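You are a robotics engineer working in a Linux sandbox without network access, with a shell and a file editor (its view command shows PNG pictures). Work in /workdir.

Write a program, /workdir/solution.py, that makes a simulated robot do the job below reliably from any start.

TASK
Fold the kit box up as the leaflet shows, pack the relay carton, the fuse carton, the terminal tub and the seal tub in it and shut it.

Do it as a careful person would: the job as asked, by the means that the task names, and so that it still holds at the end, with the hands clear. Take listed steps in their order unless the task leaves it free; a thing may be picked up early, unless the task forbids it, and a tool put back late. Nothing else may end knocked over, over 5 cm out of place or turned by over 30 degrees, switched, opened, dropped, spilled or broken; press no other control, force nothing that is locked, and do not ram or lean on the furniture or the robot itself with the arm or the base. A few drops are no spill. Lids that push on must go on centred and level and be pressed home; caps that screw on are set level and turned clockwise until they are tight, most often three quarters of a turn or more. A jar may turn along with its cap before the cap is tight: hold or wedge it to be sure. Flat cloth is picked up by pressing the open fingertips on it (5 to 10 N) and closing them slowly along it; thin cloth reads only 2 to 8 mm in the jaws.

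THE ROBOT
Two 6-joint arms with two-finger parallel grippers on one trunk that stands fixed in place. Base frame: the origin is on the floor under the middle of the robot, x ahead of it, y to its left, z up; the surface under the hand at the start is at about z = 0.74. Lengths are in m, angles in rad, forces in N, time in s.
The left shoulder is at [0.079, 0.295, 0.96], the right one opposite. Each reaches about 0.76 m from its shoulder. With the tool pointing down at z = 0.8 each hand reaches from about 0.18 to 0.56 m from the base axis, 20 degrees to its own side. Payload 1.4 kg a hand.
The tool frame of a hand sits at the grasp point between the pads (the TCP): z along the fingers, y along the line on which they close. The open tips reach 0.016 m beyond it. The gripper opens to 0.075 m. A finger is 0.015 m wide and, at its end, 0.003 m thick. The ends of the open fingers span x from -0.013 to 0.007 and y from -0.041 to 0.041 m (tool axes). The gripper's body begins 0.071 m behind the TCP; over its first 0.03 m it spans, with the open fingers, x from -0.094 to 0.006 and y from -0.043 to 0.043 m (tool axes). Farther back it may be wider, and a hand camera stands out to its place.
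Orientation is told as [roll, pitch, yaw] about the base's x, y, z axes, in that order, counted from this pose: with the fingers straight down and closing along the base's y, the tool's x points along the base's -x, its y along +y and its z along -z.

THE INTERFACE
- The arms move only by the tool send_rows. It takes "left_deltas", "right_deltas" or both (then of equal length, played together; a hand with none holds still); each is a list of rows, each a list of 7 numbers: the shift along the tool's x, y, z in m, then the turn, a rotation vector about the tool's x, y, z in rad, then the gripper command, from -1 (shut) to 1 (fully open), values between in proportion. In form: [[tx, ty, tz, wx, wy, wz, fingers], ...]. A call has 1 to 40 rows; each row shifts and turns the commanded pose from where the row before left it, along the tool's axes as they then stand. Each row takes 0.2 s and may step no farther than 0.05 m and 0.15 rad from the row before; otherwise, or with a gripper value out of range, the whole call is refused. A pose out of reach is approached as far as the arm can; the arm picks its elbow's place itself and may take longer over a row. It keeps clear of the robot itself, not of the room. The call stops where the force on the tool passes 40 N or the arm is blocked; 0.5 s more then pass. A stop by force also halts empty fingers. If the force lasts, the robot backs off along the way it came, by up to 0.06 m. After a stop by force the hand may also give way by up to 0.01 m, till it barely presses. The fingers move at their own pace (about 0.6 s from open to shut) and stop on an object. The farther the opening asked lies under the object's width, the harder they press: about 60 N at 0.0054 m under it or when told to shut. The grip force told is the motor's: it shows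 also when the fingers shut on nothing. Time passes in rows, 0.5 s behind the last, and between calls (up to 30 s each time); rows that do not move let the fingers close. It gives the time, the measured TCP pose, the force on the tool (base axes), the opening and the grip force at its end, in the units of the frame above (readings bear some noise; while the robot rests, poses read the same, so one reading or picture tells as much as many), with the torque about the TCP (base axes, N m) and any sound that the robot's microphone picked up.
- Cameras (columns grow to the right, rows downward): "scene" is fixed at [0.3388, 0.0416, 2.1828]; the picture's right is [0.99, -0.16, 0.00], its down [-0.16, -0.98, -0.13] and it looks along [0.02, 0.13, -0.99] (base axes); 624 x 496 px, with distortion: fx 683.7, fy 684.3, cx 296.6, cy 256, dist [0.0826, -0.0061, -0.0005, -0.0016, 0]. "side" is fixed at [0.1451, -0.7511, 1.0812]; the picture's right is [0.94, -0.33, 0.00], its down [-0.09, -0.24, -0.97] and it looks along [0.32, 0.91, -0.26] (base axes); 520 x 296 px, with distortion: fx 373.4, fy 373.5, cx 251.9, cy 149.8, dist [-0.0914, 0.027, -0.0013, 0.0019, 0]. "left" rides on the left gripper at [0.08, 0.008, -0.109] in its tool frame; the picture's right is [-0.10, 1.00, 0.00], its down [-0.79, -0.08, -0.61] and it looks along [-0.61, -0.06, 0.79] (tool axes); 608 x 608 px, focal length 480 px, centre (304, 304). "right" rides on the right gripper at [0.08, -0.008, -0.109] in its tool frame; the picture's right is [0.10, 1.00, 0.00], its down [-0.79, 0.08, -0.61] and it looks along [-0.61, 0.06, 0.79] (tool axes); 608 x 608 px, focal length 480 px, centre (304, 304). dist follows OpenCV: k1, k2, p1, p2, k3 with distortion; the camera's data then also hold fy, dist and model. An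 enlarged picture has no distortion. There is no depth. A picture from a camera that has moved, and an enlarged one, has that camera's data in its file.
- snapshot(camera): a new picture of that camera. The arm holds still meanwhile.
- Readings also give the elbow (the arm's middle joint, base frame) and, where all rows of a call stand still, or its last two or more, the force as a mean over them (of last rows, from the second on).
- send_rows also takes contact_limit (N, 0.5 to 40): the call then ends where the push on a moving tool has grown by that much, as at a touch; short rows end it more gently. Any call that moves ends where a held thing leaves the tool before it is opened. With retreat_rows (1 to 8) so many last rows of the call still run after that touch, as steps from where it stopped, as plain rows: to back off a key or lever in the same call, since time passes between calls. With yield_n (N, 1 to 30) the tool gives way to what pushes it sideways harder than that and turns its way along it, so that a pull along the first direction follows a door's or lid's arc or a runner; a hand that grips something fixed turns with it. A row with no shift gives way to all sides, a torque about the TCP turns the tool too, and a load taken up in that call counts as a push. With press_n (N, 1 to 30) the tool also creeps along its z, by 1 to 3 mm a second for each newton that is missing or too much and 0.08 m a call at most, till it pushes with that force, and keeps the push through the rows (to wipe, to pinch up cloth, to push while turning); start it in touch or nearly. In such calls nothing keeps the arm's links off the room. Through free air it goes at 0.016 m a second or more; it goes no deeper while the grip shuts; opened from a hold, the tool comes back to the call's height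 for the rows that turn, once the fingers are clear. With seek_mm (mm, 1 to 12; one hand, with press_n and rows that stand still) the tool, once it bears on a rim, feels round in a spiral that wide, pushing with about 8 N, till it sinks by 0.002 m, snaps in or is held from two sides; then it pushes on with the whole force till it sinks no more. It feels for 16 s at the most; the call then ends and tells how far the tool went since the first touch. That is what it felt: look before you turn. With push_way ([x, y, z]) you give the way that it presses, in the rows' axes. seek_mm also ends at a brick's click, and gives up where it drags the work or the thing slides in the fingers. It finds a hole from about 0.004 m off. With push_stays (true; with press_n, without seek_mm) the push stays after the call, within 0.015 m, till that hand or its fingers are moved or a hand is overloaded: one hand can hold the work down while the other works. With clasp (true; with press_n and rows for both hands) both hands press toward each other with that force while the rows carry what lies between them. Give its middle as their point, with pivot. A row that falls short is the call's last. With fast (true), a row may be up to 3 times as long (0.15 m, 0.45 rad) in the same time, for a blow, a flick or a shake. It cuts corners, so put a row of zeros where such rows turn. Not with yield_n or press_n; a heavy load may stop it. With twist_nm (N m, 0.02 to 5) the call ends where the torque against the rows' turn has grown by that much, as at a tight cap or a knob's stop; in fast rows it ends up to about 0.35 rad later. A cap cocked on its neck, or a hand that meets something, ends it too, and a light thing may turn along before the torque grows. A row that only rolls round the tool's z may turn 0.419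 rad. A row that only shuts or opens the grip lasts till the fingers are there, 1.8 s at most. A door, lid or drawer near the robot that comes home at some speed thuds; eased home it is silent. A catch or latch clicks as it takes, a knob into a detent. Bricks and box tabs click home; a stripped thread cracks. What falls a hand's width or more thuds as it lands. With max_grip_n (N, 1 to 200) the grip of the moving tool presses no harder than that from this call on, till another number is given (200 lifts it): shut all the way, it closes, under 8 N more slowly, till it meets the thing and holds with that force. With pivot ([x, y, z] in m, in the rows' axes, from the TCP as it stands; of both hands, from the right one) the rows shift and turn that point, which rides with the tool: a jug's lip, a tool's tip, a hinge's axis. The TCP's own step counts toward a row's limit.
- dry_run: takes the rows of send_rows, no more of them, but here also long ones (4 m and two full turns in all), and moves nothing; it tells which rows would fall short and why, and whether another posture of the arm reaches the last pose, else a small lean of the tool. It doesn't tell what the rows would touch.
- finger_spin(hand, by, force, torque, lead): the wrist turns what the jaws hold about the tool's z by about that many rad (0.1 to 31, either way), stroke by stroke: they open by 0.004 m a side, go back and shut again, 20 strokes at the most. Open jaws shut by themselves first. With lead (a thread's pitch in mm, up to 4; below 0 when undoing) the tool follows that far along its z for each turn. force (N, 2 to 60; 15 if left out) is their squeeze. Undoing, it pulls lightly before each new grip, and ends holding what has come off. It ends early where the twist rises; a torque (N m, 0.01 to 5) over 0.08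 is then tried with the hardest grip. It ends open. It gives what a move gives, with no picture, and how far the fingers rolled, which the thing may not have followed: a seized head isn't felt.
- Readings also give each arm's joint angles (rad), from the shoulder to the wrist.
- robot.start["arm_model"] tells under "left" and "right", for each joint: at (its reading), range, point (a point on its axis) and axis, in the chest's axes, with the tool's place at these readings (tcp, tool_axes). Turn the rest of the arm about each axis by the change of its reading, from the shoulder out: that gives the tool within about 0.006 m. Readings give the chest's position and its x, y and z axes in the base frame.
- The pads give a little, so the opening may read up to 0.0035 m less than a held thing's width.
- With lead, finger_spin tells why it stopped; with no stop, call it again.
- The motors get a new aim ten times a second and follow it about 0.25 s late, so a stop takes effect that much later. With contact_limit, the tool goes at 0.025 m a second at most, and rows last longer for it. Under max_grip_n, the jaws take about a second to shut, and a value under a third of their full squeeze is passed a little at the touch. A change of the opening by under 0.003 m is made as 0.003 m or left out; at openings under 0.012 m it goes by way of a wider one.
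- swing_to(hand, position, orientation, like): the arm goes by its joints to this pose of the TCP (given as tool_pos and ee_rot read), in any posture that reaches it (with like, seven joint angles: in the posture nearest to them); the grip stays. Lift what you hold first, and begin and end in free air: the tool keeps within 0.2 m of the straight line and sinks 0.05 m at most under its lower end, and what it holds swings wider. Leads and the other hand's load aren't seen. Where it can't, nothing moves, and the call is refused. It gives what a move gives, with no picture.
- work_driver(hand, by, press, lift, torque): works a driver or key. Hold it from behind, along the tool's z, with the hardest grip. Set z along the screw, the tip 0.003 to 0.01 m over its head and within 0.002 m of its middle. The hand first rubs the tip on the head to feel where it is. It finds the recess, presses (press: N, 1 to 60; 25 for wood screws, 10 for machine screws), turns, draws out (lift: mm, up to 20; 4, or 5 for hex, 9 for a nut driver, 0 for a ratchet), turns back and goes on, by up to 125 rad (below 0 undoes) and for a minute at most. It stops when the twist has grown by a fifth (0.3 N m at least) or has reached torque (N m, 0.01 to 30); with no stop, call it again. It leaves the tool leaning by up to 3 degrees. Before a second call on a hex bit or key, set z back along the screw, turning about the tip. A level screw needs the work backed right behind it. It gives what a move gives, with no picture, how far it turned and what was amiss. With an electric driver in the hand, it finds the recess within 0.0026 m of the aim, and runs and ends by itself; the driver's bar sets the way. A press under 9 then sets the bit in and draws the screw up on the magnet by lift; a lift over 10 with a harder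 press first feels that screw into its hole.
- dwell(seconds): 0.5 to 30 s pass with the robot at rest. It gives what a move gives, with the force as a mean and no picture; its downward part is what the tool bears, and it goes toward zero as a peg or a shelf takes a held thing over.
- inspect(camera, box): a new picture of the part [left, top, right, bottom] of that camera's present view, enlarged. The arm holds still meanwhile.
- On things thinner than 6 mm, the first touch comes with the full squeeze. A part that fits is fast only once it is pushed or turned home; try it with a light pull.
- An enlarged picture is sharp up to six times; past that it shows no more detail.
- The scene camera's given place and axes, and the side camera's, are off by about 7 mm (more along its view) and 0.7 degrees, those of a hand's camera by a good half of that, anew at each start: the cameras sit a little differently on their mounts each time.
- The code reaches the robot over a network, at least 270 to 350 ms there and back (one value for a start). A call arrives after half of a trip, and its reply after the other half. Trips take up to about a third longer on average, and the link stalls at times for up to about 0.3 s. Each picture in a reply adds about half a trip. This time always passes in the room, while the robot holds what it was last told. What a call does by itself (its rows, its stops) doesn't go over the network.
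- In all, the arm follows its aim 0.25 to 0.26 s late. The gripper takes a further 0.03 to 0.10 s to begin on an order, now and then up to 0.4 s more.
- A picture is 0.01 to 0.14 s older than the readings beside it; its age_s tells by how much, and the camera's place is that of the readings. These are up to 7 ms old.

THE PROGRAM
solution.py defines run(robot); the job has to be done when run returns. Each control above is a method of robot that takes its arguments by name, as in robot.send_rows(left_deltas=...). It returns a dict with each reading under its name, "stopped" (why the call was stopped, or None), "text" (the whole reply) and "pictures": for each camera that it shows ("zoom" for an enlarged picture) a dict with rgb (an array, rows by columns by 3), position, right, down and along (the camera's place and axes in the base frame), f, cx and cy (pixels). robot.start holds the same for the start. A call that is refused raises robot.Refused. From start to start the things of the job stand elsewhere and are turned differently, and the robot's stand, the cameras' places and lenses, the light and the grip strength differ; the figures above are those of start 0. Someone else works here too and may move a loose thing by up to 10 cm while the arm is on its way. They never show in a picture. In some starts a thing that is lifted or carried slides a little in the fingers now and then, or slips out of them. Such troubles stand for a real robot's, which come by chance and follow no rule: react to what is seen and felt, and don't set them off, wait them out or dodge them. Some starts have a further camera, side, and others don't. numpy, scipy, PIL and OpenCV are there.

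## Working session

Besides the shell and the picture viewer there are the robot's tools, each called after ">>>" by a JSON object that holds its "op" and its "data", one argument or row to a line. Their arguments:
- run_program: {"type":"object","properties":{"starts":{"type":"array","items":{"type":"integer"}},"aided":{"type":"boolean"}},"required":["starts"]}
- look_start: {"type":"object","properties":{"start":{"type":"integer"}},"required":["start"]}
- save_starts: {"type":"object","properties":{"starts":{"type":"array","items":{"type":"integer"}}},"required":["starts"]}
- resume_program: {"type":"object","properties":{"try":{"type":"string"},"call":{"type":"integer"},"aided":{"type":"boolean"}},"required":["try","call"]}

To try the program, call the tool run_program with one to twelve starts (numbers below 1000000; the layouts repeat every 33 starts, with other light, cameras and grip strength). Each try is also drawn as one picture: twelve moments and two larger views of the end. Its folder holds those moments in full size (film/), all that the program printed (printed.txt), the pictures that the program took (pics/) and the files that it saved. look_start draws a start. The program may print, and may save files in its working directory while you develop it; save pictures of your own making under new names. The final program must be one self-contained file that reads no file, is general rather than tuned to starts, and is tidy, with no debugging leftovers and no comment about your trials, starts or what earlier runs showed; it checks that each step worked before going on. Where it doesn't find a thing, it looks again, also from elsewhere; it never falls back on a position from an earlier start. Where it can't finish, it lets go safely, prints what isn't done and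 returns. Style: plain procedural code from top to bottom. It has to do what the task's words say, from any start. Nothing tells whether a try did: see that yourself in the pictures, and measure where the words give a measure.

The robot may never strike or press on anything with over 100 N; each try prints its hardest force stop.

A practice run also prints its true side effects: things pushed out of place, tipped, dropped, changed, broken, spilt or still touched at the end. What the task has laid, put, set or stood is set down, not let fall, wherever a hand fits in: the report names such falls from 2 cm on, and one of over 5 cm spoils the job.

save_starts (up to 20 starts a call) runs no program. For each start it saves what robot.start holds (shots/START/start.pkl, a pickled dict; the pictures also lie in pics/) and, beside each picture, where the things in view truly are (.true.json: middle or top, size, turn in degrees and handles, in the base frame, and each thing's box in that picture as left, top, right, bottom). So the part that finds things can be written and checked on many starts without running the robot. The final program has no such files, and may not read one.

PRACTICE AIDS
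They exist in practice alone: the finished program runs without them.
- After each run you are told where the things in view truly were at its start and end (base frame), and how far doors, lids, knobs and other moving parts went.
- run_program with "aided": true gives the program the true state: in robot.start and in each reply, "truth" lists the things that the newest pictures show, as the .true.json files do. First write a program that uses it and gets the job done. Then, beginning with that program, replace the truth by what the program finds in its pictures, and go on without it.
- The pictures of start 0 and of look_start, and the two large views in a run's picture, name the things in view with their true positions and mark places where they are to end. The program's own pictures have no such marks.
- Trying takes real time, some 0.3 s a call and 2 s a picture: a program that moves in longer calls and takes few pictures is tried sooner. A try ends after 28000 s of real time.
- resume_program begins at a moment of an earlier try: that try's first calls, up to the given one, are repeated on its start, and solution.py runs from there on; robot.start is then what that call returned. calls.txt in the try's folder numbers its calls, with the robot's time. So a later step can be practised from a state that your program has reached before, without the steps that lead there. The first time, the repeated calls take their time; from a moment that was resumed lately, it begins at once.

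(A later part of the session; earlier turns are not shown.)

```bash
cd /workdir; cat dev/moves.py
```

```text
import core
from core import *
from steps import *
from items import *

# ---------------------------------------------------------------- bringing the box where the arms can work on it

VIEWS = [  # place of the fingertips (mm) and stance from which a hand's camera looks at the blank
    ((60, 30, 130), (-60, -30, 15)), ((60, 40, 90), (-100, 0, 25)), ((60, 10, 110), (-10, -90, 10)),
    ((100, 20, 50), (-80, 0, 35)), ((40, 60, 60), (-50, -60, 15))]
ALONGSIDE = [(0.437, -0.025, -92), (0.435, -0.04, -94), (0.4, -0.07, -98), (0.385, -0.12, -101), (0.375, -0.16, -105)]
PLACES = {  # for each part of the job, places for the box (x, y, yaw), from the one that the arms reach best
    'sides': ALONGSIDE + [(0.365, -0.212, -94)],
    'left ears': ALONGSIDE + [(0.333, -0.188, -114)],
    'right ears': ALONGSIDE + [(0.405, -0.195, -112)],
    'front': [(0.437, -0.025, -92), (0.435, -0.04, -94), (0.435, -0.11, -95), (0.43, -0.16, -97), (0.435, -0.21, -93)],
    'lid': [(0.385, 0, -92), (0.37, -0.06, -95), (0.34, -0.12, -95), (0.32, -0.18, -95)],
    'wings': [(0.385, 0, -92), (0.37, -0.04, -95), (0.355, -0.05, -93), (0.328, -0.048, -88)],
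    'shut': [(0.385, 0, -92), (0.37, -0.04, -95), (0.365, -0.1, -94), (0.365, -0.16, -93)],
}
BLANK = RIM_POINT[::5]
BESIDE_WALL = np.vstack([BLANK, [-0.17, 0.18, 0.085], [-0.23, 0.09, 0.06]])
TAKEN_UP = {  # points that the box and the hands reach on the leaflet's side
    'sides': BESIDE_WALL, 'left ears': BESIDE_WALL, 'right ears': BESIDE_WALL,
    'front': np.vstack([BLANK, [-0.24, -0.04, 0.016]]), 'lid': BLANK,
    'wings': np.linspace((-0.34, 0.135, 0.05), (0.1, 0.135, 0.05), 20), 'shut': np.linspace((-0.085, 0.185, 0.1), (0.085, 0.185, 0.1), 9)}
MIDDLE = frame(p=(0, 0.055, 0))
GRIPS = [  # two points of the blank's edge (mm) with their outward bearings, and the force that squeezes them
    (((129.3, 45), 0), ((-129.3, 45), 180), 7), (((129.3, 50), 0), ((-129.3, -25), 180), 7),
    (((129.3, -25), 0), ((-129.3, 50), 180), 7), (((0, 267.3), 90), ((0, -156.2), -90), 5),
    (((50, 267.3), 90), ((-48, -159.2), -90), 5), (((-50, 267.3), 90), ((48, -159.2), -90), 5),
    (((129.3, 38), 0), ((-127.2, -85), 180), 6)]
TURNING_SPOTS = [(0.41, -0.03), (0.41, -0.12), (0.45, -0.06)]
Hold = collections.namedtuple('Hold', 'point outward along tilt')


def calibrate(hand, count):
    """Look at the flat blank from several sides, to learn where the hand and its camera truly are."""
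    middle = box_place() @ MIDDLE
    upright = place_of(min(middle[0, 3] - 0.055, 0.43), np.clip(middle[1, 3], -0.2, 0.2), -90)
    seen = 0
    for k, (place, stance) in enumerate(VIEWS * 2):
        M = upright @ inv(box_place()) @ step(hand, place, stance).pose
        while joint_room(hand, M) < 0.25 and np.linalg.norm((M[:3, 3] - SHOULDER[hand])[:2]) > 0.33:
            M = shifted(M, 0.01 * unit((SHOULDER[hand] - M[:3, 3]) * [1, 1, 0]))
        while stand_gaps(hand_points(M, 75)).min() < 0.05:
            M = shifted(M, [-0.01, 0, 0])
        if joint_room(hand, M) < 0.1 or room_gap(hand_points(M, 75)) < 0.03:
            continue
        travel(hand, Step(M, 75), speed=0.22)
        if not S.calibrated[hand]:
            absorb_fingertips(hand, take(hand))
        if look(hand):
            seen, S.calibrated[hand] = seen + 1, S.calibrated[hand] or seen > 0
        elif k % 2:
            withdraw(hand)
            locate()
        if seen == count:
            return withdraw(hand)
    raise Unfinished("the %s hand's camera could not make out the blank" % hand)


def locate(*doubtful, earlier=None):
    """Find the box from above and read these folds afresh; if need be, search the bench for it, also as folded earlier."""
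    box_may_have_moved(0.006, 0.04)
    if look('scene', *doubtful):
        return
    withdraw(*HANDS)
    x, P = S.x.copy(), S.P.copy()
    for turn in (30, 60, 180):
        for folds in [x[FOLDS]] if earlier is None else [x[FOLDS], earlier]:
            S.x, S.P = x.copy(), P.copy()
            S.x[FOLDS] = folds
            search_box(turn)
            if look('scene', *doubtful):
                return
    raise Unfinished('the box could not be made out')


def outline_gap(B):
    """How far the flat blank would be from the leaflet's stand at this place."""
    return stand_gaps(apply(B, BLANK)).min()


def best_place(part):
    """The place for a part of the job that the arms reach best, on the bench and clear of the leaflet."""
    for A, B in zip(PLACES[part], PLACES[part][1:]):
        for x, y, yaw in np.linspace(A, B, 8):
            x = max(x, S.edge + (0.07 if part in ('wings', 'shut') else 0.075))
            if x > 0.42 and 0.142 < x - S.edge < 0.178:
                x = S.edge + (0.142 if S.edge > 0.278 else 0.178)
            place = place_of(x, y, yaw)
            if stand_gaps(apply(place, TAKEN_UP[part])).min() > 0.018:
                return place
    return place


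def is_at(place, far=0.012, angle=4):
    return all(np.less(apart(box_place(), place), (far, angle * DEG)))


def way_through(*corners):
    """Places of the flat blank as its middle goes through these corners (x, y, yaw), giving way to the leaflet's stand."""
    way, least = [box_place()], min(0.015, outline_gap(box_place()))
    for A, B in zip(corners, corners[1:]):
        count = int(max(np.linalg.norm(np.subtract(A, B)[:2]) / 0.015, abs(A[2] - B[2]) / 6)) + 1
        way += [give_way(place_of(*corner) @ inv(MIDDLE), BLANK, least) for corner in np.linspace(A, B, count + 1)[1:]]
    return way


def on_edge(hold, out=0, z=0, force=(0, 0, 0)):
    """The outer finger's pad at a point of the blank's edge."""
    outward, aside = (np.array([cos(b), sin(b), 0]) for b in (hold.outward, hold.along))
    lean = 11 * outward + hold.tilt * aside
    stance = hold.along, np.arctan2(lean[1], lean[0]) / DEG, np.linalg.norm(lean)
    return step('right', np.r_[hold.point, z + 6 * sin(hold.tilt)] + out * outward, stance, 36, hold.outward, force)


def longest_hold(hand, point, outward, way):
    """For how many places of a way a hand can keep its pad on this point of the edge, and how it holds it then."""
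    along = min((outward - 90, outward + 90), key=lambda b: cos(b + yaw_of(way[0])))
    best = 0, None
    for hold in (Hold(point, outward, along, tilt) for tilt in (0, 14, 28)):
        held, count = inv(box_place()) @ on_edge(hold).pose, 0
        for B in way:
            if joint_room(hand, shifted(B @ held, 0.03 * UP)) < 0.15 or room_gap(hand_points(B @ held, 36)) < 0.02:
                break
            count += 1
        if count > best[0] and apply(way[0], np.r_[point, 0] * MM)[0] > S.edge + 0.02:
            best = count, hold
    return best


def best_grip(way):
    """The holds with which the two hands get farthest along a way: how many places, the holds and the squeeze."""
    best = 1, None, 0
    for one, other, squeeze in GRIPS:
        for edges in ((one, other), (other, one)):
            count, holds = len(way), {}
            for hand, edge in zip(HANDS, edges):
                if count > best[0]:
                    count, holds[hand] = longest_hold(hand, *edge, way[:count])
            if count > best[0]:
                best = count, holds, squeeze
    return best


def carries_needed(way):
    count = best_grip(way)[0]
    return np.inf if count == 1 else 1 if count == len(way) else 1 + carries_needed(way[count - 1:])


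def way_to(place):
    """The way to a place that takes the fewest carries: straight there, or with the blank turned about where there is room."""
    A, B = ((*(M @ MIDDLE)[:2, 3], yaw_of(M)) for M in (box_place(), place))
    turn = wrap((B[2] - A[2]) * DEG) / DEG
    options = []
    for yaw in A[2] + np.array([turn, turn - 360 * np.sign(turn)][:1 + (abs(turn) > 120)]):
        for corners in [[]] + [[(x, y, A[2]), (x, y, yaw)] for x, y in TURNING_SPOTS if x > S.edge + 0.08]:
            way = way_through(A, *corners, (*B[:2], yaw))
            options.append((carries_needed(way) + len(way) / 25, way))
            if options[0][0] < 3:
                return way
    cost, way = min(options, key=lambda option: option[0])
    if np.isinf(cost):
        raise Unfinished('the blank could not be brought within reach')
    return way


def carry_blank(way):
    """Squeeze the flat blank between a finger of each hand and carry it along a way as far as they can."""
    count, holds, squeeze = best_grip(way)
    core.trace('carry %d of %d %s' % (count, len(way), list(map(tuple, holds.values()))))  #dev

    def both(*steps):
        paths = {}
        for hand in HANDS:
            inward = unit(np.r_[np.subtract(holds[OTHER[hand]].point, holds[hand].point), 0])
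            paths[hand] = [on_edge(holds[hand], out, z, push * inward - down * UP) for out, z, push, down in steps]
        return paths
    for hand in HANDS:
        travel(hand, *both((10, 55, 0, 0), (10, 30, 0, 0))[hand])
        look_before(hand)
    follow(both((5, 12, 0, 0), (4, 6, 0, 0)), 0.05)
    settle(HANDS, 0.0015, 2)
    follow(both((4, 0, 0, 0), (4, 0, 0, 5)), 0.03)
    follow(both((4, 0, squeeze / 2, 5), (3, 0, squeeze, 5), (2, 0, squeeze, 2)), 0.02, rest=2)
    if max(map(astray, HANDS)) < 0.025:
        paths = both((0, 0, squeeze, 0), (0, 10, squeeze, 0))
        for B in way[1:count]:
            put_estimate(B)
            for hand, path in both((0, 10, squeeze, 0)).items():
                paths[hand] += path
        follow(paths, 0.05, 0.25)
    if max(map(astray, HANDS)) < 0.025:
        settle(HANDS, 0.004, 2)
        follow(both((0, 1, squeeze, 0), (0, 1, 0, 0), (10, 2, 0, 0)), 0.04)
    follow(both((12, 45, 0, 0)))
    box_may_have_moved(0.01, 0.06)


def lay_out():
    """Bring the flat blank to its place for folding, with the other things out of the way."""
    for _ in range(12):
        places = [best_place(part) for part in PLACES]
        there = is_at(places[0])
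        way = [box_place()] if there else way_to(places[0])
        make_room(way + places)
        locate()
        if not is_at(way[0]):
            continue
        if there:
            return
        try:
            carry_blank(way)
        except Lost:
            release(*HANDS)
        withdraw(*HANDS)
        locate()
    raise Unfinished('the blank could not be brought within reach')


def move_by_wall(place):
    """Pinch a side wall and draw the box to a place."""
    hand = 'right' if min(S.x[1], place[1, 3]) < -0.03 else 'left'
    take_wall(hand)
    follow({hand: [on_wall(hand, 30, 0)]}, 0.05)
    shift_box(hand, place)
    follow({hand: [on_wall(hand, 23, 0)]}, 0.05)
    set_grip(hand, 30)
    follow({hand: [on_wall(hand, 85, 30)]})
```

```bash
cd /workdir; sed -n 100,165p dev/core.py; sed -n 300,335p dev/core.py; sed -n 645,683p dev/core.py; sed -n 730,922p dev/core.py
```

```text
# ---------------------------------------------------------------- the arms
# Joint angles count from "upper arm upright, forearm level, tool down", alike for both arms.

DOWN = np.diag([-1.0, 1, -1])
SHOULDER = {'left': np.array([0.06, 0.3, 0.96]), 'right': np.array([0.06, -0.3, 0.96])}
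Q_LOW = np.array([-2.0, -1.535, -1.535, -3.106, -1.535, -2.059])
Q_HIGH = np.array([2.0, 2.059, 1.483, -0.035, 1.535, 2.059])
UPPER, FORE = 0.264, np.hypot(0.245, 0.06)
WRIST_TO_TCP = np.array([-0.044, 0, -0.1663])
FRICTION_LAG = np.array([0.004, 0.013, 0.008, 0.005, 0.008, 0.006])
STIFFNESS = np.array([72.0, 75, 70, 8.7, 9, 9])
PLAY = 0.003
TIP = frame(p=(0.001, 0, 0.016))


def links(hand, q):
    """Tool pose, and a point and the axis of each joint."""
    R1 = rz(q[0])
    p2 = SHOULDER[hand] + R1 @ [0.02, 0, 0]
    p3 = p2 + R1 @ ry(q[1]) @ [0, 0, UPPER]
    p4 = p3 + R1 @ ry(q[1] + q[2]) @ [0.245, 0, 0.06]
    R4 = R1 @ ry(q[1] + q[2] + q[3])
    wrist = p4 + R4 @ [0, 0, -0.074]
    R6 = R4 @ rx(-q[4]) @ rz(-q[5])
    points = np.array([SHOULDER[hand], p2, p3, p4, wrist, wrist])
    axes = np.array([R1[:, 2], R1[:, 1], R1[:, 1], R1[:, 1], -R4[:, 0], -R6[:, 2]])
    return frame(R6 @ DOWN, wrist + R6 @ WRIST_TO_TCP), points, axes


def fk(hand, q):
    return links(hand, q)[0]


def ik(hand, M):
    R6 = M[:3, :3] @ DOWN
    w = M[:3, 3] - R6 @ WRIST_TO_TCP - SHOULDER[hand]
    q1 = np.arctan2(w[1], w[0])
    L = rz(-q1) @ R6
    pitch, side, roll = np.arctan2(L[0, 2], L[2, 2]), np.arcsin(np.clip(L[1, 2], -1, 1)), -np.arctan2(L[1, 0], L[1, 1])
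    x, z = np.hypot(w[0], w[1]) - 0.02 + 0.074 * np.sin(pitch), w[2] + 0.074 * np.cos(pitch)
    d = np.hypot(x, z)
    q2 = np.arctan2(x, z) - np.arccos(np.clip((UPPER ** 2 + d * d - FORE ** 2) / (2 * UPPER * d), -1, 1))
    elbow = np.arccos(np.clip((UPPER ** 2 + FORE ** 2 - d * d) / (2 * UPPER * FORE), -1, 1))
    q3 = np.pi - elbow - np.arctan2(0.245, 0.06)
    return np.array([q1, q2, q3, pitch - q2 - q3, side, roll])


def push_torques(hand, q, force):
    """The joint torques with which the fingertips push with this force."""
    M, points, axes = links(hand, q)
    return np.cross(axes, apply(M, TIP[:3, 3]) - points) @ force


def weight_torques(hand, q):
    M, points, axes = links(hand, q)
    centres = np.array([(points[1] + points[2]) / 2, (points[2] + points[3]) / 2, points[3], points[4],
                        apply(M, [-0.044, 0, -0.1])])
    loads = 9.8 * np.array([1.5, 1.0, 0.45, 0.35, 0.8])
    moments = [loads[max(j - 1, 0):] @ (centres[max(j - 1, 0):] - points[j]) for j in range(6)]
    return np.array([m[0] * a[1] - m[1] * a[0] for m, a in zip(moments, axes)])


# ---------------------------------------------------------------- the blank (mm; +y points to the lid)


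def box_may_have_moved(shift, turn):
    for i, doubt in ((0, shift), (1, shift), (5, turn)):
        S.P[i, i] += doubt ** 2


def joint_errors(e, hand, q, slack):
    sag = np.r_[0, e[SAG], 0, 0] * weight_torques(hand, q)
    return e[OFFSET] + e[WANDER] + sag - e[SLACK] * slack


def mount(e):
    return frame(rotmat(e[MOUNT][3:]), e[MOUNT][:3])


def tool(hand, x=None):
    """Where the tool truly is."""
    e, q = (S.x if x is None else x)[ARM[hand]], S.q[hand]
    return mount(e) @ fk(hand, q + joint_errors(e, hand, q, S.slack[hand]))


def tip(hand):
    """The tool's frame, moved to the middle between the fingertips."""
    return tool(hand) @ TIP


def joints_for(hand, M, slack=np.zeros(6)):
    """The joint readings that truly put the fingertips at M."""
    e = S.x[ARM[hand]]
    true = ik(hand, inv(mount(e)) @ M @ inv(TIP))
    return true - joint_errors(e, hand, true - e[OFFSET], slack)


def camera_pose(camera, picture, x):
    u, _, v = np.linalg.svd(np.stack([picture['right'], picture['down'], picture['along']], 1))
    told = frame(u @ v, picture['position'])
            costs[degrees] = contradiction(x, *sights) + 2 * abs(degrees - fold(name))
        expect(name, min(costs, key=costs.get), 6)


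def leapt(camera, before):
    """Whether the estimate has moved a hand farther than a calibrated hand can be off."""
    return S.calibrated.get(camera, False) and apart(tool(camera, before), tool(camera))[0] > 0.015


def look(camera, *doubtful):
    """Update the estimate from a new picture, if it can be made to agree with that. Gives whether it can."""
    picture = take_close(apply(box_pose(), [0, 0.05, 0]), 0.24) if camera == 'scene' else take(camera)
    x, P = S.x.copy(), S.P.copy()
    for wary in (1, 2):
        if absorb(camera, picture, wary) and not leapt(camera, x) and contradiction(S.x, *evidence(camera, picture)) < 150 * wary:
            return True
        S.x, S.P = x.copy(), P.copy()
        if wary == 1:
            guess_folds(doubtful, evidence(camera, picture))
            S.P[FOLDS, FOLDS] += np.diag(np.where(abs(S.x[FOLDS]) > 5 * DEG, 3 * DEG, 0) ** 2)
            box_may_have_moved(0.005, 0.04)
            if camera in ARM:
                S.P[ARM[camera], ARM[camera]][WANDER, WANDER] += np.eye(6) * 0.006 ** 2
    return False


def look_before(hand):
    """Look at the box with a hand's camera before that hand touches it.

    After a vain look the box is found afresh from above. If that leads the hand to the same spot, every fold is
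    doubted; and if the picture still tells nothing, the view from above has to do.
    """
    again = apart(tip(hand), S.vain_spot)[0] < 0.01
    if not look(hand, *NAMES[1:] * int(again)) and not again:
        S.vain_spot = tip(hand)
        raise Lost('the box is not as expected')


def search_box(turn):
    fuse(H, residual)
    return True


# ---------------------------------------------------------------- moving

def told_pose(reply, hand):
    return frame(Rotation.from_euler('xyz', reply[hand + '_ee_rot']).as_matrix() @ DOWN, reply[hand + '_tool_pos'])


def note(reply):
    """Take over the readings of a reply. A stop makes the measured pose the commanded one."""
    if 'left_tool_pos' not in reply:
        return
    S.now = reply
    S.heard += reply.get('heard') or ''
    for hand in HANDS:
        if reply.get('stopped') or hand + ' hand out of reach' in reply['text']:
            S.aim[hand] = told_pose(reply, hand)
            S.adrift.add(hand)
        q = ik(hand, told_pose(reply, hand))
        moved = q - S.q[hand]
        S.q[hand] = q
        S.slack[hand] = np.clip(S.slack[hand] + moved / PLAY, -1, 1)
        keep = np.exp(-abs(moved).sum() / 0.5)
        i = np.arange(len(S.x))[ARM[hand]][WANDER]
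        S.x[i] *= keep
        S.P[i, :] *= keep
        S.P[:, i] *= keep
        S.P[i, i] += (1 - keep ** 2) * WANDER_SIGMA ** 2


def begin(robot):
    S.robot, S.now, S.scene = robot, robot.start, robot.start['pictures']['scene']
    S.rng, S.cast, S.heard = np.random.default_rng(0), {}, ''
    S.items, S.stand, S.edge, S.vain_spot = {}, frame(p=(9, 0, TABLE)), 0, frame()
    S.calibrated = {hand: False for hand in HANDS}
    S.aim = {hand: told_pose(robot.start, hand) for hand in HANDS}
    S.q = {hand: ik(hand, S.aim[hand]) for hand in HANDS}
    S.slack = {hand: np.zeros(6) for hand in HANDS}
    S.goal, S.width, S.adrift = {}, {hand: 75 for hand in HANDS}, set()
    start_estimate()
    for camera in ('scene', *HANDS):
        hues(camera, robot.start['pictures'][camera])


def play(aims, rest=0, **options):
    """Send each hand through its list of (commanded tool pose, opening)."""
    tracks = {hand: [] for hand in aims}
    count = max(len(steps) for steps in aims.values())
    steps = {hand: [(S.aim[hand], 0)] + aims[hand] + aims[hand][-1:] * (count - len(aims[hand])) for hand in aims}
    for k in range(count):
        gaps = [apart(steps[hand][k][0], steps[hand][k + 1][0]) for hand in aims]
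        n = int(max(max(d / 0.048, a / 0.14) for d, a in gaps)) + 1
        for hand in aims:
            (A, _), (B, width) = steps[hand][k:k + 2]
            tracks[hand] += [(between(A, B, (i + 1) / n), width) for i in range(n)]
    tracks = {hand: track + track[-1:] * rest for hand, track in tracks.items()}
    for first in range(0, len(next(iter(tracks.values()))), 40):
        rows = {}
        for hand, track in tracks.items():
            rows[hand + '_deltas'] = []
            for M, width in track[first:first + 40]:
                D = inv(S.aim[hand]) @ M
                rows[hand + '_deltas'].append([float(v) for v in (*D[:3, 3], *rotvec(D[:3, :3]), width / 37.5 - 1)])
                S.aim[hand], S.width[hand] = M, width
        left_over = {hand: [(S.aim[hand], S.width[hand])] for hand in HANDS}
        reply = S.robot.send_rows(**rows, **options)
        note(reply)
        for hand, track in tracks.items():
            way = np.array([ik(hand, M) for M, _ in track[first:first + 40]])
            lag = way[-1] - S.q[hand]
            S.slack[hand] = np.where(np.ptp(way, axis=0) > 0.03, np.clip(lag / FRICTION_LAG * 2, -1, 1), S.slack[hand])
        stopped = reply['stopped'] or ''
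        if 'left the tool' in stopped:
            row = first + int(re.search(r'row (\d+)', stopped).group(1))
            left_over.update({hand: track[row - 1:] for hand, track in tracks.items()})
            return play(left_over, **options)
        if stopped or 'out of reach' in reply['text']:
            S.goal = {hand: goal for hand, goal in S.goal.items() if hand not in aims and not stopped}
            if stopped:
                raise Lost(stopped)
            return


def anchor(hand):
    """A stop leaves the commanded pose in doubt; in free air, command it afresh."""
    if hand in S.adrift or astray(hand) > 0.02:
        R, position = S.aim[hand][:3, :3], S.aim[hand][:3, 3]
        with contextlib.suppress(S.robot.Refused):
            note(S.robot.swing_to(hand=hand, position=position.tolist(), like=S.now[hand + '_joint angles'],
                                  orientation=Rotation.from_matrix(R @ DOWN).as_euler('xyz').tolist()))
            S.adrift.discard(hand)


Step = collections.namedtuple('Step', 'pose width force', defaults=[np.zeros(3)])


def present(hand):
    return S.goal.get(hand, Step(tip(hand), S.width[hand]))


def follow(paths, speed=0.15, turn=0.6, rest=1, **options):
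    """Lead the fingertips along straight lines through the given steps, making up for the joints' friction and give."""
    count = max(len(path) for path in paths.values())
    corners = {hand: [present(hand)] + path + path[-1:] * (count - len(path)) for hand, path in paths.items()}
    dense = {hand: [] for hand in paths}
    for k in range(count):
        seconds = 0
        for A, B in (c[k:k + 2] for c in corners.values()):
            far, angle = apart(A.pose, B.pose)
            seconds = max(seconds, far / speed, angle / turn, np.linalg.norm(B.force - A.force) / 20,
                          abs(B.width - A.width) / 100)
        n = int(seconds / 0.2) + 1
        for hand, c in corners.items():
            A, B = c[k:k + 2]
            dense[hand] += [Step(between(A.pose, B.pose, s), A.width + s * (B.width - A.width), A.force + s * (B.force - A.force))
                            for s in np.arange(1, n + 1) / n]
    aims = {}
    for hand, path in dense.items():
        before, lead, aims[hand] = joints_for(hand, corners[hand][0].pose), S.slack[hand].copy(), []
        for step in path:
            q = joints_for(hand, step.pose)
            lead = np.clip(lead + (q - before) / 0.002, -1, 1)
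            give = push_torques(hand, q, step.force) / STIFFNESS
            aims[hand].append((fk(hand, q + give + lead * (FRICTION_LAG + S.x[ARM[hand]][SLACK])), np.clip(step.width, 0, 75)))
            before = q
        S.goal[hand] = path[-1]
    play(aims, rest, **options)


def astray(hand):
    """How far the fingertips are from their goal."""
    return apart(tip(hand), present(hand).pose)[0]


def settle(hands, tolerance, rounds):
    """Nudge the joints until the fingertips rest at their goals."""
    for _ in range(rounds):
        aims = {}
        for hand in hands:
            if astray(hand) > tolerance:
                need = joints_for(hand, present(hand).pose, S.slack[hand]) - S.q[hand]
                lag = ik(hand, S.aim[hand]) - S.q[hand]
                way = np.sign(need)
                unstick = np.clip(0.8 * FRICTION_LAG - way * lag, 0, 1.6 * FRICTION_LAG) + (1 - way * S.slack[hand]) * S.x[ARM[hand]][SLACK]
                aims[hand] = [(fk(hand, S.q[hand] + lag + need + way * unstick * (abs(need) > 0.0015)), S.width[hand])]
        if aims:
            play(aims, 1)


def set_grip(hand, width, **options):
    S.goal[hand] = present(hand)._replace(width=width)
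    play({hand: [(S.aim[hand], width)]}, **options)


def attitude(camera, lean_to=0.0, lean=0.0):
    """Fingers down with the hand camera towards one bearing, then the hand leant towards another (degrees)."""
    axis = np.array([-np.sin(lean_to * DEG), np.cos(lean_to * DEG), 0])
    return rotmat(axis * lean * DEG) @ rz((camera - 180) * DEG) @ DOWN


def place_of(x, y, yaw):
    return frame(rz(yaw * DEG), [x, y, TABLE])


def yaw_of(place):
    return np.arctan2(place[1, 0], place[0, 0]) / DEG


def box_place():
    return place_of(S.x[0], S.x[1], S.x[5] / DEG)


def at(x, y, z, R):
    """A fingertip pose over the box: mm in the box's axes, z above the bench."""
    return box_place() @ frame(R, np.array([x, y, z]) * MM)


def hand_points(M, width):
    """Points spread over the gripper with its fingertips at M."""
    shares = np.array([0, 0.25, 0.5])[:, None, None, None]
    lumps = [(part[None] + shares * (part[:, None] - part[None])).reshape(-1, 3) for part in gripper_parts(width * MM)]
    return apply(M @ inv(TIP), np.vstack(lumps))


def room_gap(points):
    """How far these points stay from the leaflet's stand and from the robot's body."""
    body = np.hypot(np.maximum(points[:, 0] - 0.16, 0), np.maximum(points[:, 2] - 0.87, 0))
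    return min(stand_gaps(points).min(), body.min())


def joint_room(hand, M):
```

```bash
cd /workdir; ls runs | tail -20; sed -n '/CHECKPOINT fold_lid/,/CHECKPOINT pack_all/p' runs/101_start179/log.txt | cut -c1-220 | head -120; grep -n CHECKPOINT runs/097_start179/log.txt runs/101_start179/log.txt
```

```text
095_start225
095_start228
095_start235
095_start245
095_start278
096_start146
096_start179
096_start231
096_start240
096_start278
097_start146
097_start179
097_start231
097_start250
097_start256
097_start278
098_start179
099_start179
100_start179
101_start179
[573] CHECKPOINT fold_lid call 573 clock 1363.2 real 1636
[574] travel L[-438.6 -189.1  182.4] e[-0.6 -1.   2.4] F[1 2 2] w75 | rside=90 rfe=90 rbe=92 front=89 top=80 inner=98 back=43 lid=20 rwing=90 flap=70 (365 -140 741 y-94 t0)
[575] travel R[ 180.5 -147.6  179.3] e[-0.1  0.2 -0.7] F[0 1 1] w75 | rside=90 rfe=90 lfe=90 rbe=92 front=89 top=80 inner=98 back=43 rwing=90 flap=70 (365 -140 741 y-94 t0)
[576] look scene True fit 0.86 n480 r16 c0 box [ 359.3 -139.6] -93.6 (365 -140 741 y-94 t0) rside=91/90 lside=91/? rfe=90/90 lfe=90/90 rbe=93/92 lbe=92/? front=90/89 top=86/80 inner=95/98 back=44/43 lid=21/? rwing=92/90 
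[577] ITEM relay carton [394.2 344.1 756. ] y7 (46, 34, 30) m2.3 true ([0.401, 0.345, 0.755], 9.0, 0)
[578] ITEM fuse carton [303.3 262.5 751. ] y77 (55, 32, 20) m0.4 true ([0.31, 0.263, 0.75], 76.0, 0)
[580] travel R[448.2   6.6 170.6] e[ 0.4 -1.3  0.6] F[-5 -4 -2] w75 | rside=90 lside=92 rfe=90 lfe=90 rbe=92 rwing=90 (365 -140 741 y-94 t0)
[582] travel R[ 178.9 -149.   181.3] e[-1.4 -0.9  1.3] F[0 3 1] w75 | rside=90 rfe=90 lfe=90 rbe=92 front=89 top=80 inner=98 back=43 rwing=90 flap=70 (365 -140 741 y-94 t0)
[582] ITEM terminal tub [ 376.8 -616.6  754. ] y5 (40, 40, 26) m0.4 true ([0.383, -0.619, 0.753], -140.0, 0)
[584] travel R[421.9 -58.9 170.9] e[-0.7 -1.2  0.9] F[-3 -2 -1] w75 | rside=90 lside=92 rfe=90 lfe=90 rbe=92 top=80 rwing=90 (365 -140 741 y-94 t0)
[586] travel R[ 179.6 -149.1  179.4] e[-0.6 -1.  -0.6] F[-1  2  1] w75 | rside=90 rfe=90 lfe=90 rbe=92 front=89 top=80 inner=98 back=43 rwing=90 flap=70 (365 -140 741 y-94 t0)
[586] ITEM seal tub [ 304.7 -584.   752. ] y4 (36, 36, 22) m0.4 true ([0.311, -0.587, 0.751], 136.0, 0)
[586] Grasp(hand='left', turn=180, tilt=8, roll=0, span=34)  | rside=90 rfe=90 lfe=90 rbe=92 front=89 top=80 inner=98 back=43 rwing=90 flap=70 (365 -140 741 y-94 t0) t1394 real 1665
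[587] travel L[-486.5    6.4   62.1] e[-1.2  0.1 -1.9] F[0 0 0] w75 | rside=90 rfe=90 lfe=90 rbe=92 front=89 top=80 inner=98 rwing=90 flap=70 (365 -140 741 y-94 t0)
[588] ITEM relay carton [394.9 350.1 756. ] y9 (46, 34, 30) m0.4 true ([0.401, 0.345, 0.755], 9.0, 0)
[589] pick L[-492.1    5.8    3.8] e[-0.6 -0.8 -0.2] F[1 1 4] w58 | rside=90 rfe=90 lfe=90 rbe=92 front=89 top=80 inner=98 rwing=90 flap=70 (365 -140 741 y-94 t0)
[589] settle L[-492.1    5.8    3.8] e[-0.6 -0.8 -0.2] F[1 1 4] w58 | rside=90 rfe=90 lfe=90 rbe=92 front=89 top=80 inner=98 rwing=90 flap=70 (365 -140 741 y-94 t0)
[591] wait  | rside=90 rfe=90 lfe=90 rbe=92 front=89 top=80 inner=98 rwing=90 flap=70 (365 -140 741 y-94 t0) t1405 real 1677
[592] pick L[-492.1    4.    22.6] e[-0.7 -2.7 -1.4] F[ 1 -1 -2] w33 | rside=90 rfe=90 lfe=90 rbe=92 front=89 top=80 inner=98 rwing=90 flap=70 (365 -140 741 y-94 t0)
[593] travel L[-34.3  26.4  58.9] e[ 3.5  2.4 -0.1] F[-3 -2  0] w33 | lside=92 lfe=90 rbe=92 lbe=91 front=89 top=80 inner=98 back=43 lid=20 lwing=98 (365 -140 741 y-94 t0)
[594] look left False fit 0.89 n387 r38 c8283 [0. 0. 0.] box [ 359.3 -139.6] -93.6 (365 -140 741 y-94 t0) rside=91/? lside=91/92 rfe=90/? lfe=90/90 rbe=93/92 lbe=92/91 front=90/89 top=86/80 inner=95/98 back=44/43 lid=21/
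[595] pack L[-146.2    1.4   59.8] e[1.6 1.4 0.8] F[5 5 0] w33 | lside=92 lfe=90 lbe=91 front=89 top=80 inner=98 back=43 lid=20 lwing=98 flap=70 (365 -140 741 y-94 t0)
[596] put L[-149.8   -1.7    3.4] e[-2.  -1.7 -0.6] F[0 1 0] w33 | lside=92 rfe=90 lfe=90 lbe=91 front=89 top=80 inner=98 back=43 lid=20 lwing=98 (365 -140 741 y-94 t0)
[598] put L[-148.4   -0.6   70.6] e[-0.6 -0.6 -3.4] F[ 1  0 -2] w42 | lside=92 lfe=90 lbe=91 front=89 top=80 inner=98 back=43 lid=20 lwing=98 flap=70 (365 -140 741 y-94 t0)
[599] travel L[-437.1 -183.6  183.2] e[1.4 3.9 3.2] F[2 2 1] w75 | rside=90 rfe=90 lfe=90 rbe=92 front=89 top=80 inner=98 back=43 rwing=90 flap=70 (365 -140 741 y-94 t0)
[600] look scene True fit 0.85 n480 r16 c0 box [ 359.3 -139.5] -93.7 (365 -140 741 y-94 t0) rside=91/90 lside=91/? rfe=90/90 lfe=90/90 rbe=93/92 lbe=92/? front=90/89 top=86/80 inner=95/98 back=44/43 lid=21/? rwing=92/90 
[601] ITEM relay carton [366.4  10.7 756. ] y87 (46, 34, 30) m0.4 true ([0.373, 0.01, 0.755], -94.0, 0)
[602] ITEM fuse carton [303.1 262.3 751. ] y77 (55, 32, 20) m0.3 true ([0.31, 0.263, 0.75], 76.0, 0)
[604] travel R[442.1   9.6 170. ] e[-1.3 -2.6  0. ] F[-1 -1  0] w75 | rside=90 lside=92 rfe=90 lfe=90 rbe=92 rwing=90 (365 -140 741 y-94 t0)
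[606] travel R[ 178.9 -149.2  180.2] e[-1.4 -1.2  0.2] F[0 2 1] w75 | rside=90 rfe=90 lfe=90 rbe=92 front=89 top=80 inner=98 back=43 rwing=90 flap=70 (365 -140 741 y-94 t0)
[606] ITEM terminal tub [ 376.7 -617.3  754. ] y3 (40, 40, 26) m0.4 true ([0.383, -0.619, 0.753], -140.0, 0)
[608] travel R[418.4 -52.9 167.6] e[-0.2  1.  -2.4] F[-2 -1  0] w75 | rside=90 lside=92 rfe=90 lfe=90 rbe=92 top=80 inner=98 rwing=90 (365 -140 741 y-94 t0)
[610] travel R[ 179.8 -148.7  178.7] e[-0.5 -0.7 -1.3] F[0 2 1] w75 | rside=90 rfe=90 lfe=90 rbe=92 front=89 top=80 inner=98 back=43 rwing=90 flap=70 (365 -140 741 y-94 t0)
[610] ITEM seal tub [ 305.1 -585.1  752. ] y1 (36, 36, 22) m0.4 true ([0.311, -0.587, 0.751], 136.0, 0)
[610] Grasp(hand='left', turn=0, tilt=0, roll=0, span=34)  | rside=90 rfe=90 lfe=90 rbe=92 front=89 top=80 inner=98 back=43 rwing=90 flap=70 (365 -140 741 y-94 t0) t1449 real 1731
[611] travel L[-151.9   -2.7   64.8] e[-1.6 -0.2  0.8] F[-4 -4  0] w75 | lside=92 lfe=90 lbe=91 front=89 top=80 inner=98 back=43 lid=20 lwing=98 flap=70 (365 -140 741 y-94 t0)
[612] ITEM relay carton [366.3  12.4 756. ] y87 (46, 34, 30) m0.4 true ([0.373, 0.01, 0.755], -94.0, 0)
[613] pick L[-153.4   -3.5    4.6] e[-1.4 -0.8  0.6] F[-1 -1  1] w58 | lside=92 rfe=90 lfe=90 lbe=91 front=89 top=80 inner=98 back=43 lid=20 lwing=98 (365 -140 741 y-94 t0)
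[613] settle L[-153.4   -3.5    4.6] e[-1.4 -0.8  0.6] F[-1 -1  1] w58 | lside=92 rfe=90 lfe=90 lbe=91 front=89 top=80 inner=98 back=43 lid=20 lwing=98 (365 -140 741 y-94 t0)
[615] wait  | lside=92 rfe=90 lfe=90 lbe=91 front=89 top=80 inner=98 back=43 lid=20 lwing=98 (365 -140 741 y-94 t0) t1460 real 1745
[616] pick L[-153.7   -4.1   20.6] e[-1.6 -1.3 -3.4] F[ 0  1 -2] w34 | lside=92 rfe=90 lfe=90 lbe=91 front=89 top=80 inner=98 back=43 lid=20 lwing=98 (365 -140 741 y-94 t0)
[617] travel L[-57.6   8.7  56.6] e[-17.6 -15.3  -2.4] F[-7 -5  1] w34 | lside=92 rfe=90 lfe=90 lbe=91 front=89 top=80 inner=98 back=43 lid=20 lwing=98 (365 -140 741 y-94 t0)
[618] look left True fit 0.90 n380 r5 c0 [-3.4 -2.3 -3.8] box [ 359.4 -139.7] -93.6 (365 -140 741 y-94 t0) rside=91/? lside=91/92 rfe=90/? lfe=90/90 rbe=93/92 lbe=92/91 front=90/89 top=84/80 inner=95/98 back=41/43 lid=24
[619] put L[-49.2  15.6   9.2] e[-9.2 -8.4  2.2] F[0 0 0] w34 | lside=92 rfe=90 lfe=90 rbe=92 lbe=91 front=89 top=80 inner=98 back=43 lwing=98 (365 -140 741 y-94 t0)
[621] put L[-58.6   8.7  68.1] e[-18.6 -15.3  -5.9] F[ 1  0 -3] w42 | lside=92 lfe=90 rbe=92 lbe=91 front=89 top=80 inner=98 back=43 lid=20 lwing=98 (365 -140 741 y-94 t0)
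[622] travel L[-442.7 -186.4  180.4] e[-4.   1.   0.4] F[ 2 -1 -1] w72 | rside=90 rfe=90 lfe=90 rbe=92 front=89 top=80 inner=98 back=43 rwing=90 flap=70 (365 -140 741 y-94 t0)
[623] look scene True fit 0.84 n480 r16 c0 box [ 359.5 -139.8] -93.6 (365 -140 741 y-94 t0) rside=91/90 lside=91/? rfe=90/90 lfe=90/90 rbe=93/92 lbe=92/? front=90/89 top=84/80 inner=95/98 back=41/43 lid=24/? rwing=92/90 
[624] ITEM relay carton [376.4 -93.4 756. ] y88 (46, 34, 30) m1.2 true ([0.381, -0.094, 0.758], -94.0, 0)
[625] ITEM fuse carton [303.2 262.1 751. ] y77 (55, 32, 20) m0.3 true ([0.31, 0.263, 0.75], 76.0, 0)
[627] travel R[442.8   9.6 171.3] e[-0.7 -1.6  1.3] F[-5 -4 -1] w75 | rside=90 lside=92 rfe=90 lfe=90 rbe=92 rwing=90 (365 -140 741 y-94 t0)
[629] travel R[ 180.5 -150.3  180.7] e[ 0.5 -1.9  0.7] F[0 1 1] w75 | rside=90 rfe=90 lfe=90 rbe=92 front=89 top=80 inner=98 back=43 rwing=90 flap=70 (365 -140 741 y-94 t0)
[629] ITEM terminal tub [ 376.4 -617.2  754. ] y4 (40, 40, 26) m0.3 true ([0.383, -0.619, 0.753], -140.0, 0)
[631] travel R[420.8 -57.5 170.4] e[ 1.5 -3.5  0.4] F[-3 -3 -1] w75 | rside=90 lside=92 rfe=90 lfe=90 rbe=92 top=80 rwing=90 (365 -140 741 y-94 t0)
[633] travel R[ 176.8 -149.1  180.6] e[-3.2 -0.7  0.6] F[0 1 1] w75 | rside=90 rfe=90 lfe=90 rbe=92 front=89 top=80 inner=98 back=43 rwing=90 flap=70 (365 -140 741 y-94 t0)
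[633] ITEM seal tub [ 304.  -585.4  752. ] y-2 (36, 36, 22) m0.4 true ([0.311, -0.587, 0.751], 136.0, 0)
[633] Grasp(hand='left', turn=0, tilt=0, roll=0, span=32)  | rside=90 rfe=90 lfe=90 rbe=92 front=89 top=80 inner=98 back=43 rwing=90 flap=70 (365 -140 741 y-94 t0) t1499 real 1798
[634] travel L[-396.6  -82.6   62.9] e[ 0.9 -1.  -1.1] F[-1 -3  0] w72 | rside=90 lside=92 rfe=90 lfe=90 rbe=92 front=89 top=80 inner=98 rwing=90 (365 -140 741 y-94 t0)
[635] ITEM fuse carton [302.8 264.7 751. ] y76 (55, 32, 20) m0.4 true ([0.31, 0.263, 0.75], 76.0, 0)
[636] pick L[-398.8  -84.     3.6] e[ 1.4 -1.7 -0.4] F[ 1 -1  1] w55 | rside=90 lside=92 rfe=90 lfe=90 rbe=92 front=89 top=80 inner=98 rwing=90 (365 -140 741 y-94 t0)
[638] settle L[-399.7  -82.1    4. ] e[ 0.4  0.2 -0. ] F[ 1  0 -2] w55 | rside=90 lside=92 rfe=90 lfe=90 rbe=92 front=89 top=80 inner=98 rwing=90 (365 -140 741 y-94 t0)
[640] wait  | rside=90 lside=92 rfe=90 lfe=90 rbe=92 front=89 top=80 inner=98 rwing=90 (365 -140 741 y-94 t0) t1510 real 1810
[641] pick L[-399.7  -82.1   24. ] e[0.5 0.2 0. ] F[-1  0 -3] w32 | rside=90 lside=92 rfe=90 lfe=90 rbe=92 front=89 top=80 inner=98 rwing=90 (365 -140 741 y-94 t0)
[642] travel L[-37.8 -21.6  61.7] e[ 0.2 -0.6  2.7] F[-6 -4 -1] w32 | rside=90 lside=92 rfe=90 lfe=90 rbe=92 lbe=91 front=89 top=80 inner=98 back=43 (365 -140 741 y-94 t0)
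[643] look left True fit 0.89 n463 r5 c0 [-1.4 -1.1 -2.2] box [ 359.4 -139.9] -93.6 (365 -140 741 y-94 t0) rside=91/90 lside=91/92 rfe=90/90 lfe=90/90 rbe=93/92 lbe=92/91 front=90/89 top=84/80 inner=95/98 back=41/43 lid=
[644] put L[-36.6 -20.5  30.5] e[ 1.4  0.5 23.5] F[ 2  2 10] w32 | rside=90 lside=92 rfe=90 lfe=90 rbe=92 lbe=91 front=89 top=80 inner=98 back=43 (365 -140 741 y-94 t0)
[646] put L[-36.4 -20.6  68.3] e[ 1.6  0.4 -5.7] F[-2 -2 -2] w41 | rside=90 lside=92 rfe=90 lfe=90 rbe=92 lbe=91 front=89 top=80 inner=98 back=43 (365 -140 741 y-94 t0)
[647] travel L[-440.6 -184.6  181.4] e[-1.5  2.7  1.4] F[3 1 1] w72 | rside=90 rfe=90 lfe=90 rbe=92 front=89 top=80 inner=98 back=43 rwing=90 flap=70 (365 -140 741 y-94 t0)
[648] look scene True fit 0.84 n481 r16 c0 box [ 359.4 -139.7] -93.7 (365 -140 741 y-94 t0) rside=91/90 lside=91/? rfe=90/90 lfe=90/90 rbe=93/92 lbe=92/? front=90/89 top=84/80 inner=95/98 back=41/43 lid=24/? rwing=92/90 
[649] ITEM relay carton [379.8 -93.8 756. ] y89 (46, 34, 30) m2.3 true ([0.384, -0.094, 0.758], -93.0, 0)
[650] ITEM fuse carton [ 340.1 -102.   751. ] y87 (55, 32, 20) m0.6 true ([0.345, -0.103, 0.753], 86.0, 0)
[652] travel R[443.   10.1 169. ] e[-0.7 -1.6 -1. ] F[-4 -4 -2] w75 | rside=90 lside=92 rfe=90 lfe=90 rbe=92 rwing=90 (365 -140 741 y-94 t0)
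[654] travel R[ 179.5 -147.8  181.3] e[-0.7  0.3  1.3] F[0 2 1] w75 | rside=90 rfe=90 lfe=90 rbe=92 front=89 top=80 inner=98 back=43 rwing=90 flap=70 (365 -140 741 y-94 t0)
[654] ITEM terminal tub [ 376.3 -617.4  754. ] y5 (40, 40, 26) m0.3 true ([0.383, -0.619, 0.753], -140.0, 0)
[656] travel R[417.5 -53.5 167.5] e[-2.1  1.  -2.5] F[-4 -3 -1] w75 | rside=90 lside=92 rfe=90 lfe=90 rbe=92 front=89 top=80 inner=98 rwing=90 (365 -140 741 y-94 t0)
[658] travel R[ 181.7 -149.5  180.7] e[ 1.6 -1.4  0.7] F[-1  2  1] w75 | rside=90 rfe=90 lfe=90 rbe=92 front=89 top=80 inner=98 back=43 rwing=90 flap=70 (365 -140 741 y-94 t0)
[658] ITEM seal tub [ 305.1 -584.7  752. ] y-2 (36, 36, 22) m0.4 true ([0.311, -0.587, 0.751], 136.0, 0)
[658] Grasp(hand='right', turn=60, tilt=0, roll=0, span=40)  | rside=90 rfe=90 lfe=90 rbe=92 front=89 top=80 inner=98 back=43 rwing=90 flap=70 (365 -140 741 y-94 t0) t1551 real 1875
[659] travel R[475.4  44.5  63.7] e[-0.1 -3.1 -0.3] F[-5 -4  0] w75 | rside=90 lside=92 rfe=90 lfe=90 rbe=92 rwing=90 (365 -140 741 y-94 t0)
[660] ITEM terminal tub [ 376.3 -618.4  754. ] y-1 (40, 40, 26) m0.3 true ([0.383, -0.619, 0.753], -140.0, 0)
[661] pick R[475.9  44.2   3.9] e[-0.7 -3.5 -0.1] F[0 0 1] w64 | rside=90 lside=92 rfe=90 lfe=90 rbe=92 rwing=90 (365 -140 741 y-94 t0)
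[663] settle R[475.8  47.9   2.2] e[-0.8  0.2 -1.8] F[-4 -3  1] w64 | rside=90 lside=92 rfe=90 lfe=90 rbe=92 rwing=90 (365 -140 741 y-94 t0)
[665] wait  | rside=90 lside=92 rfe=90 lfe=90 rbe=92 rwing=90 (365 -140 741 y-94 t0) t1568 real 1896
[666] pick R[472.8  45.6  16.6] e[-3.7 -2.1 -7.4] F[ 1 -1 -2] w38 | rside=90 lside=92 rfe=90 lfe=90 rbe=92 rwing=90 (365 -140 741 y-94 t0)
[667] travel R[44.5 20.8 55.9] e[-1.5 -1.2 -3.1] F[ 3 -3  0] w38 | rside=90 rfe=90 rbe=92 lbe=91 front=89 top=80 inner=98 back=43 lid=20 rwing=90 (365 -140 741 y-94 t0)
[668] look right True fit 0.88 n453 r5 c0 [1.  1.  0.3] box [ 359.4 -139.8] -93.7 (365 -140 741 y-94 t0) rside=91/90 lside=91/? rfe=90/90 lfe=90/? rbe=93/92 lbe=92/91 front=90/89 top=83/80 inner=95/98 back=41/43 lid=24/2
[669] put R[45.4 18.1  5.3] e[-0.6 -3.9 -1.7] F[ 0  0 -1] w38 | rside=90 rfe=90 lfe=90 rbe=92 lbe=91 front=89 top=80 inner=98 back=43 rwing=90 (365 -140 741 y-94 t0)
[671] put R[45.  19.2 71.1] e[-1.  -2.8 -2.9] F[ 0  0 -2] w47 | rside=90 rfe=90 rbe=92 lbe=91 front=89 top=80 inner=98 back=43 lid=20 rwing=90 (365 -140 741 y-94 t0)
[672] travel R[ 182.6 -146.6  182.6] e[2.6 1.6 2.6] F[-1  2  1] w75 | rside=90 rfe=90 lfe=90 rbe=92 front=89 top=80 inner=98 back=43 rwing=90 flap=70 (365 -140 741 y-94 t0)
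[673] look scene True fit 0.84 n480 r16 c0 box [ 359.4 -139.9] -93.7 (365 -140 741 y-94 t0) rside=91/90 lside=91/? rfe=90/90 lfe=90/90 rbe=93/92 lbe=92/? front=90/89 top=83/80 inner=95/98 back=41/43 lid=24/? rwing=92/90 
[674] ITEM relay carton [379.7 -93.9 756. ] y89 (46, 34, 30) m2.1 true ([0.384, -0.094, 0.758], -93.0, 0)
[675] ITEM fuse carton [ 340.3 -102.2  751. ] y87 (55, 32, 20) m0.9 true ([0.345, -0.103, 0.753], 86.0, 0)
[676] ITEM terminal tub [ 376.9 -187.7  754. ] y33 (40, 40, 26) m2.5 true ([0.38, -0.187, 0.756], 62.0, 0)
[678] travel R[419.  -54.9 168.1] e[ 0.2 -1.3 -1.9] F[-2 -1  0] w75 | rside=90 lside=92 rfe=90 lfe=90 rbe=92 top=80 rwing=90 (365 -140 741 y-94 t0)
[680] travel R[ 178.1 -149.1  179.5] e[-1.9 -1.  -0.5] F[1 2 0] w75 | rside=90 rfe=90 lfe=90 rbe=92 front=89 top=80 inner=98 back=43 rwing=90 flap=70 (365 -140 741 y-94 t0)
[680] ITEM seal tub [ 305.  -585.4  752. ] y-1 (36, 36, 22) m0.4 true ([0.311, -0.587, 0.751], 136.0, 0)
[680] Grasp(hand='right', turn=60, tilt=0, roll=0, span=36)  | rside=90 rfe=90 lfe=90 rbe=92 front=89 top=80 inner=98 back=43 rwing=90 flap=70 (365 -140 741 y-94 t0) t1600 real 1943
[681] travel R[446.  -27.   63.4] e[-2.1 -1.4 -0.6] F[-4 -2  1] w75 | rside=90 lside=92 rfe=90 lfe=90 rbe=92 rwing=90 (365 -140 741 y-94 t0)
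[682] ITEM seal tub [ 305.  -585.9  752. ] y4 (36, 36, 22) m0.4 true ([0.311, -0.587, 0.751], 136.0, 0)
[683] pick R[447.  -27.6   2.8] e[-1.6 -2.1 -1.2] F[0 0 1] w60 | rside=90 lside=92 rfe=90 lfe=90 rbe=92 front=89 inner=98 rwing=90 (365 -140 741 y-94 t0)
[685] settle R[447.4 -26.2   3.3] e[-1.2 -0.7 -0.7] F[-1  0 -1] w60 | rside=90 lside=92 rfe=90 lfe=90 rbe=92 inner=98 rwing=90 (365 -140 741 y-94 t0)
[687] wait  | rside=90 lside=92 rfe=90 lfe=90 rbe=92 rwing=90 (365 -140 741 y-94 t0) t1617 real 1958
[688] pick R[446.4 -26.5  21.7] e[-2.2 -0.9 -2.3] F[ 0  1 -2] w35 | rside=90 lside=92 rfe=90 lfe=90 rbe=92 front=89 top=80 inner=98 rwing=90 (365 -140 741 y-94 t0)
[689] travel R[ 20.5 -23.8  58.6] e[ 0.5 -2.8 -0.4] F[ 2 -2  0] w35 | rside=90 lside=92 rfe=90 lfe=90 rbe=92 lbe=91 front=89 top=80 inner=98 back=43 (365 -140 741 y-94 t0)
[690] look right True fit 0.93 n234 r5 c0 [0.3 1.2 0.3] box [ 359.3 -140. ] -93.7 (365 -140 741 y-94 t0) rside=91/90 lside=91/92 rfe=90/90 lfe=90/90 rbe=93/92 lbe=94/91 front=90/89 top=83/80 inner=95/98 back=41/43 lid=23
[691] put R[ 20.5 -24.8   5.1] e[ 0.5 -3.8 -1.9] F[1 1 1] w35 | rside=90 lside=92 rfe=90 lfe=90 rbe=92 lbe=91 front=89 top=80 inner=98 back=43 (365 -140 741 y-94 t0)
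[693] put R[ 19.8 -22.7  72.2] e[-0.2 -1.7 -1.8] F[ 1  1 -2] w43 | rside=90 lside=92 rfe=90 lfe=90 rbe=92 lbe=91 front=89 top=80 inner=98 back=42 (365 -140 741 y-94 t0)
[694] travel R[ 181.8 -151.3  181.3] e[ 1.9 -3.1  1.3] F[-1  2  1] w74 | rside=90 rfe=90 lfe=90 rbe=92 front=89 top=80 inner=98 back=42 rwing=90 flap=70 (365 -140 741 y-94 t0)
[695] look scene True fit 0.69 n483 r16 c0 box [ 360.9 -140.1] -93.7 (365 -140 741 y-94 t0) rside=91/90 lside=91/? rfe=90/90 lfe=90/90 rbe=93/92 lbe=94/? front=90/89 top=83/80 inner=95/98 back=41/42 lid=24/? rwing=92/90 
[696] ITEM relay carton [379.5 -93.9 756. ] y89 (46, 34, 30) m2.4 true ([0.384, -0.094, 0.758], -93.0, 0)
[697] ITEM fuse carton [ 339.9 -102.5  751. ] y87 (55, 32, 20) m0.7 true ([0.345, -0.103, 0.753], 86.0, 0)
[698] ITEM terminal tub [ 377.3 -188.   754. ] y26 (40, 40, 26) m2.4 true ([0.38, -0.187, 0.756], 62.0, 0)
[699] ITEM seal tub [ 333.7 -159.3  752. ] y12 (36, 36, 22) m1.0 true ([0.339, -0.16, 0.754], -16.0, 0)
[699] STAGE pack_all  | rside=90 rfe=90 lfe=90 rbe=92 front=89 top=80 inner=98 back=42 rwing=90 flap=70 (365 -140 741 y-94 t0)
[699] CHECKPOINT pack_all call 699 clock 1636.7 real 1997
runs/097_start179/log.txt:24:[29] CHECKPOINT look_round call 29 clock 52.0 real 79
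runs/097_start179/log.txt:165:[193] CHECKPOINT make_ready call 193 clock 403.7 real 579
runs/101_start179/log.txt:119:[307] CHECKPOINT fold_sides call 307 clock 750.6 real 544
runs/101_start179/log.txt:190:[379] CHECKPOINT close_front call 379 clock 906.2 real 774
runs/101_start179/log.txt:261:[455] CHECKPOINT stand_lid call 455 clock 1069.0 real 1011
runs/101_start179/log.txt:365:[573] CHECKPOINT fold_lid call 573 clock 1363.2 real 1636
runs/101_start179/log.txt:478:[699] CHECKPOINT pack_all call 699 clock 1636.7 real 1997
runs/101_start179/log.txt:523:[743] CHECKPOINT close_box call 743 clock 1744.4 real 2180
```

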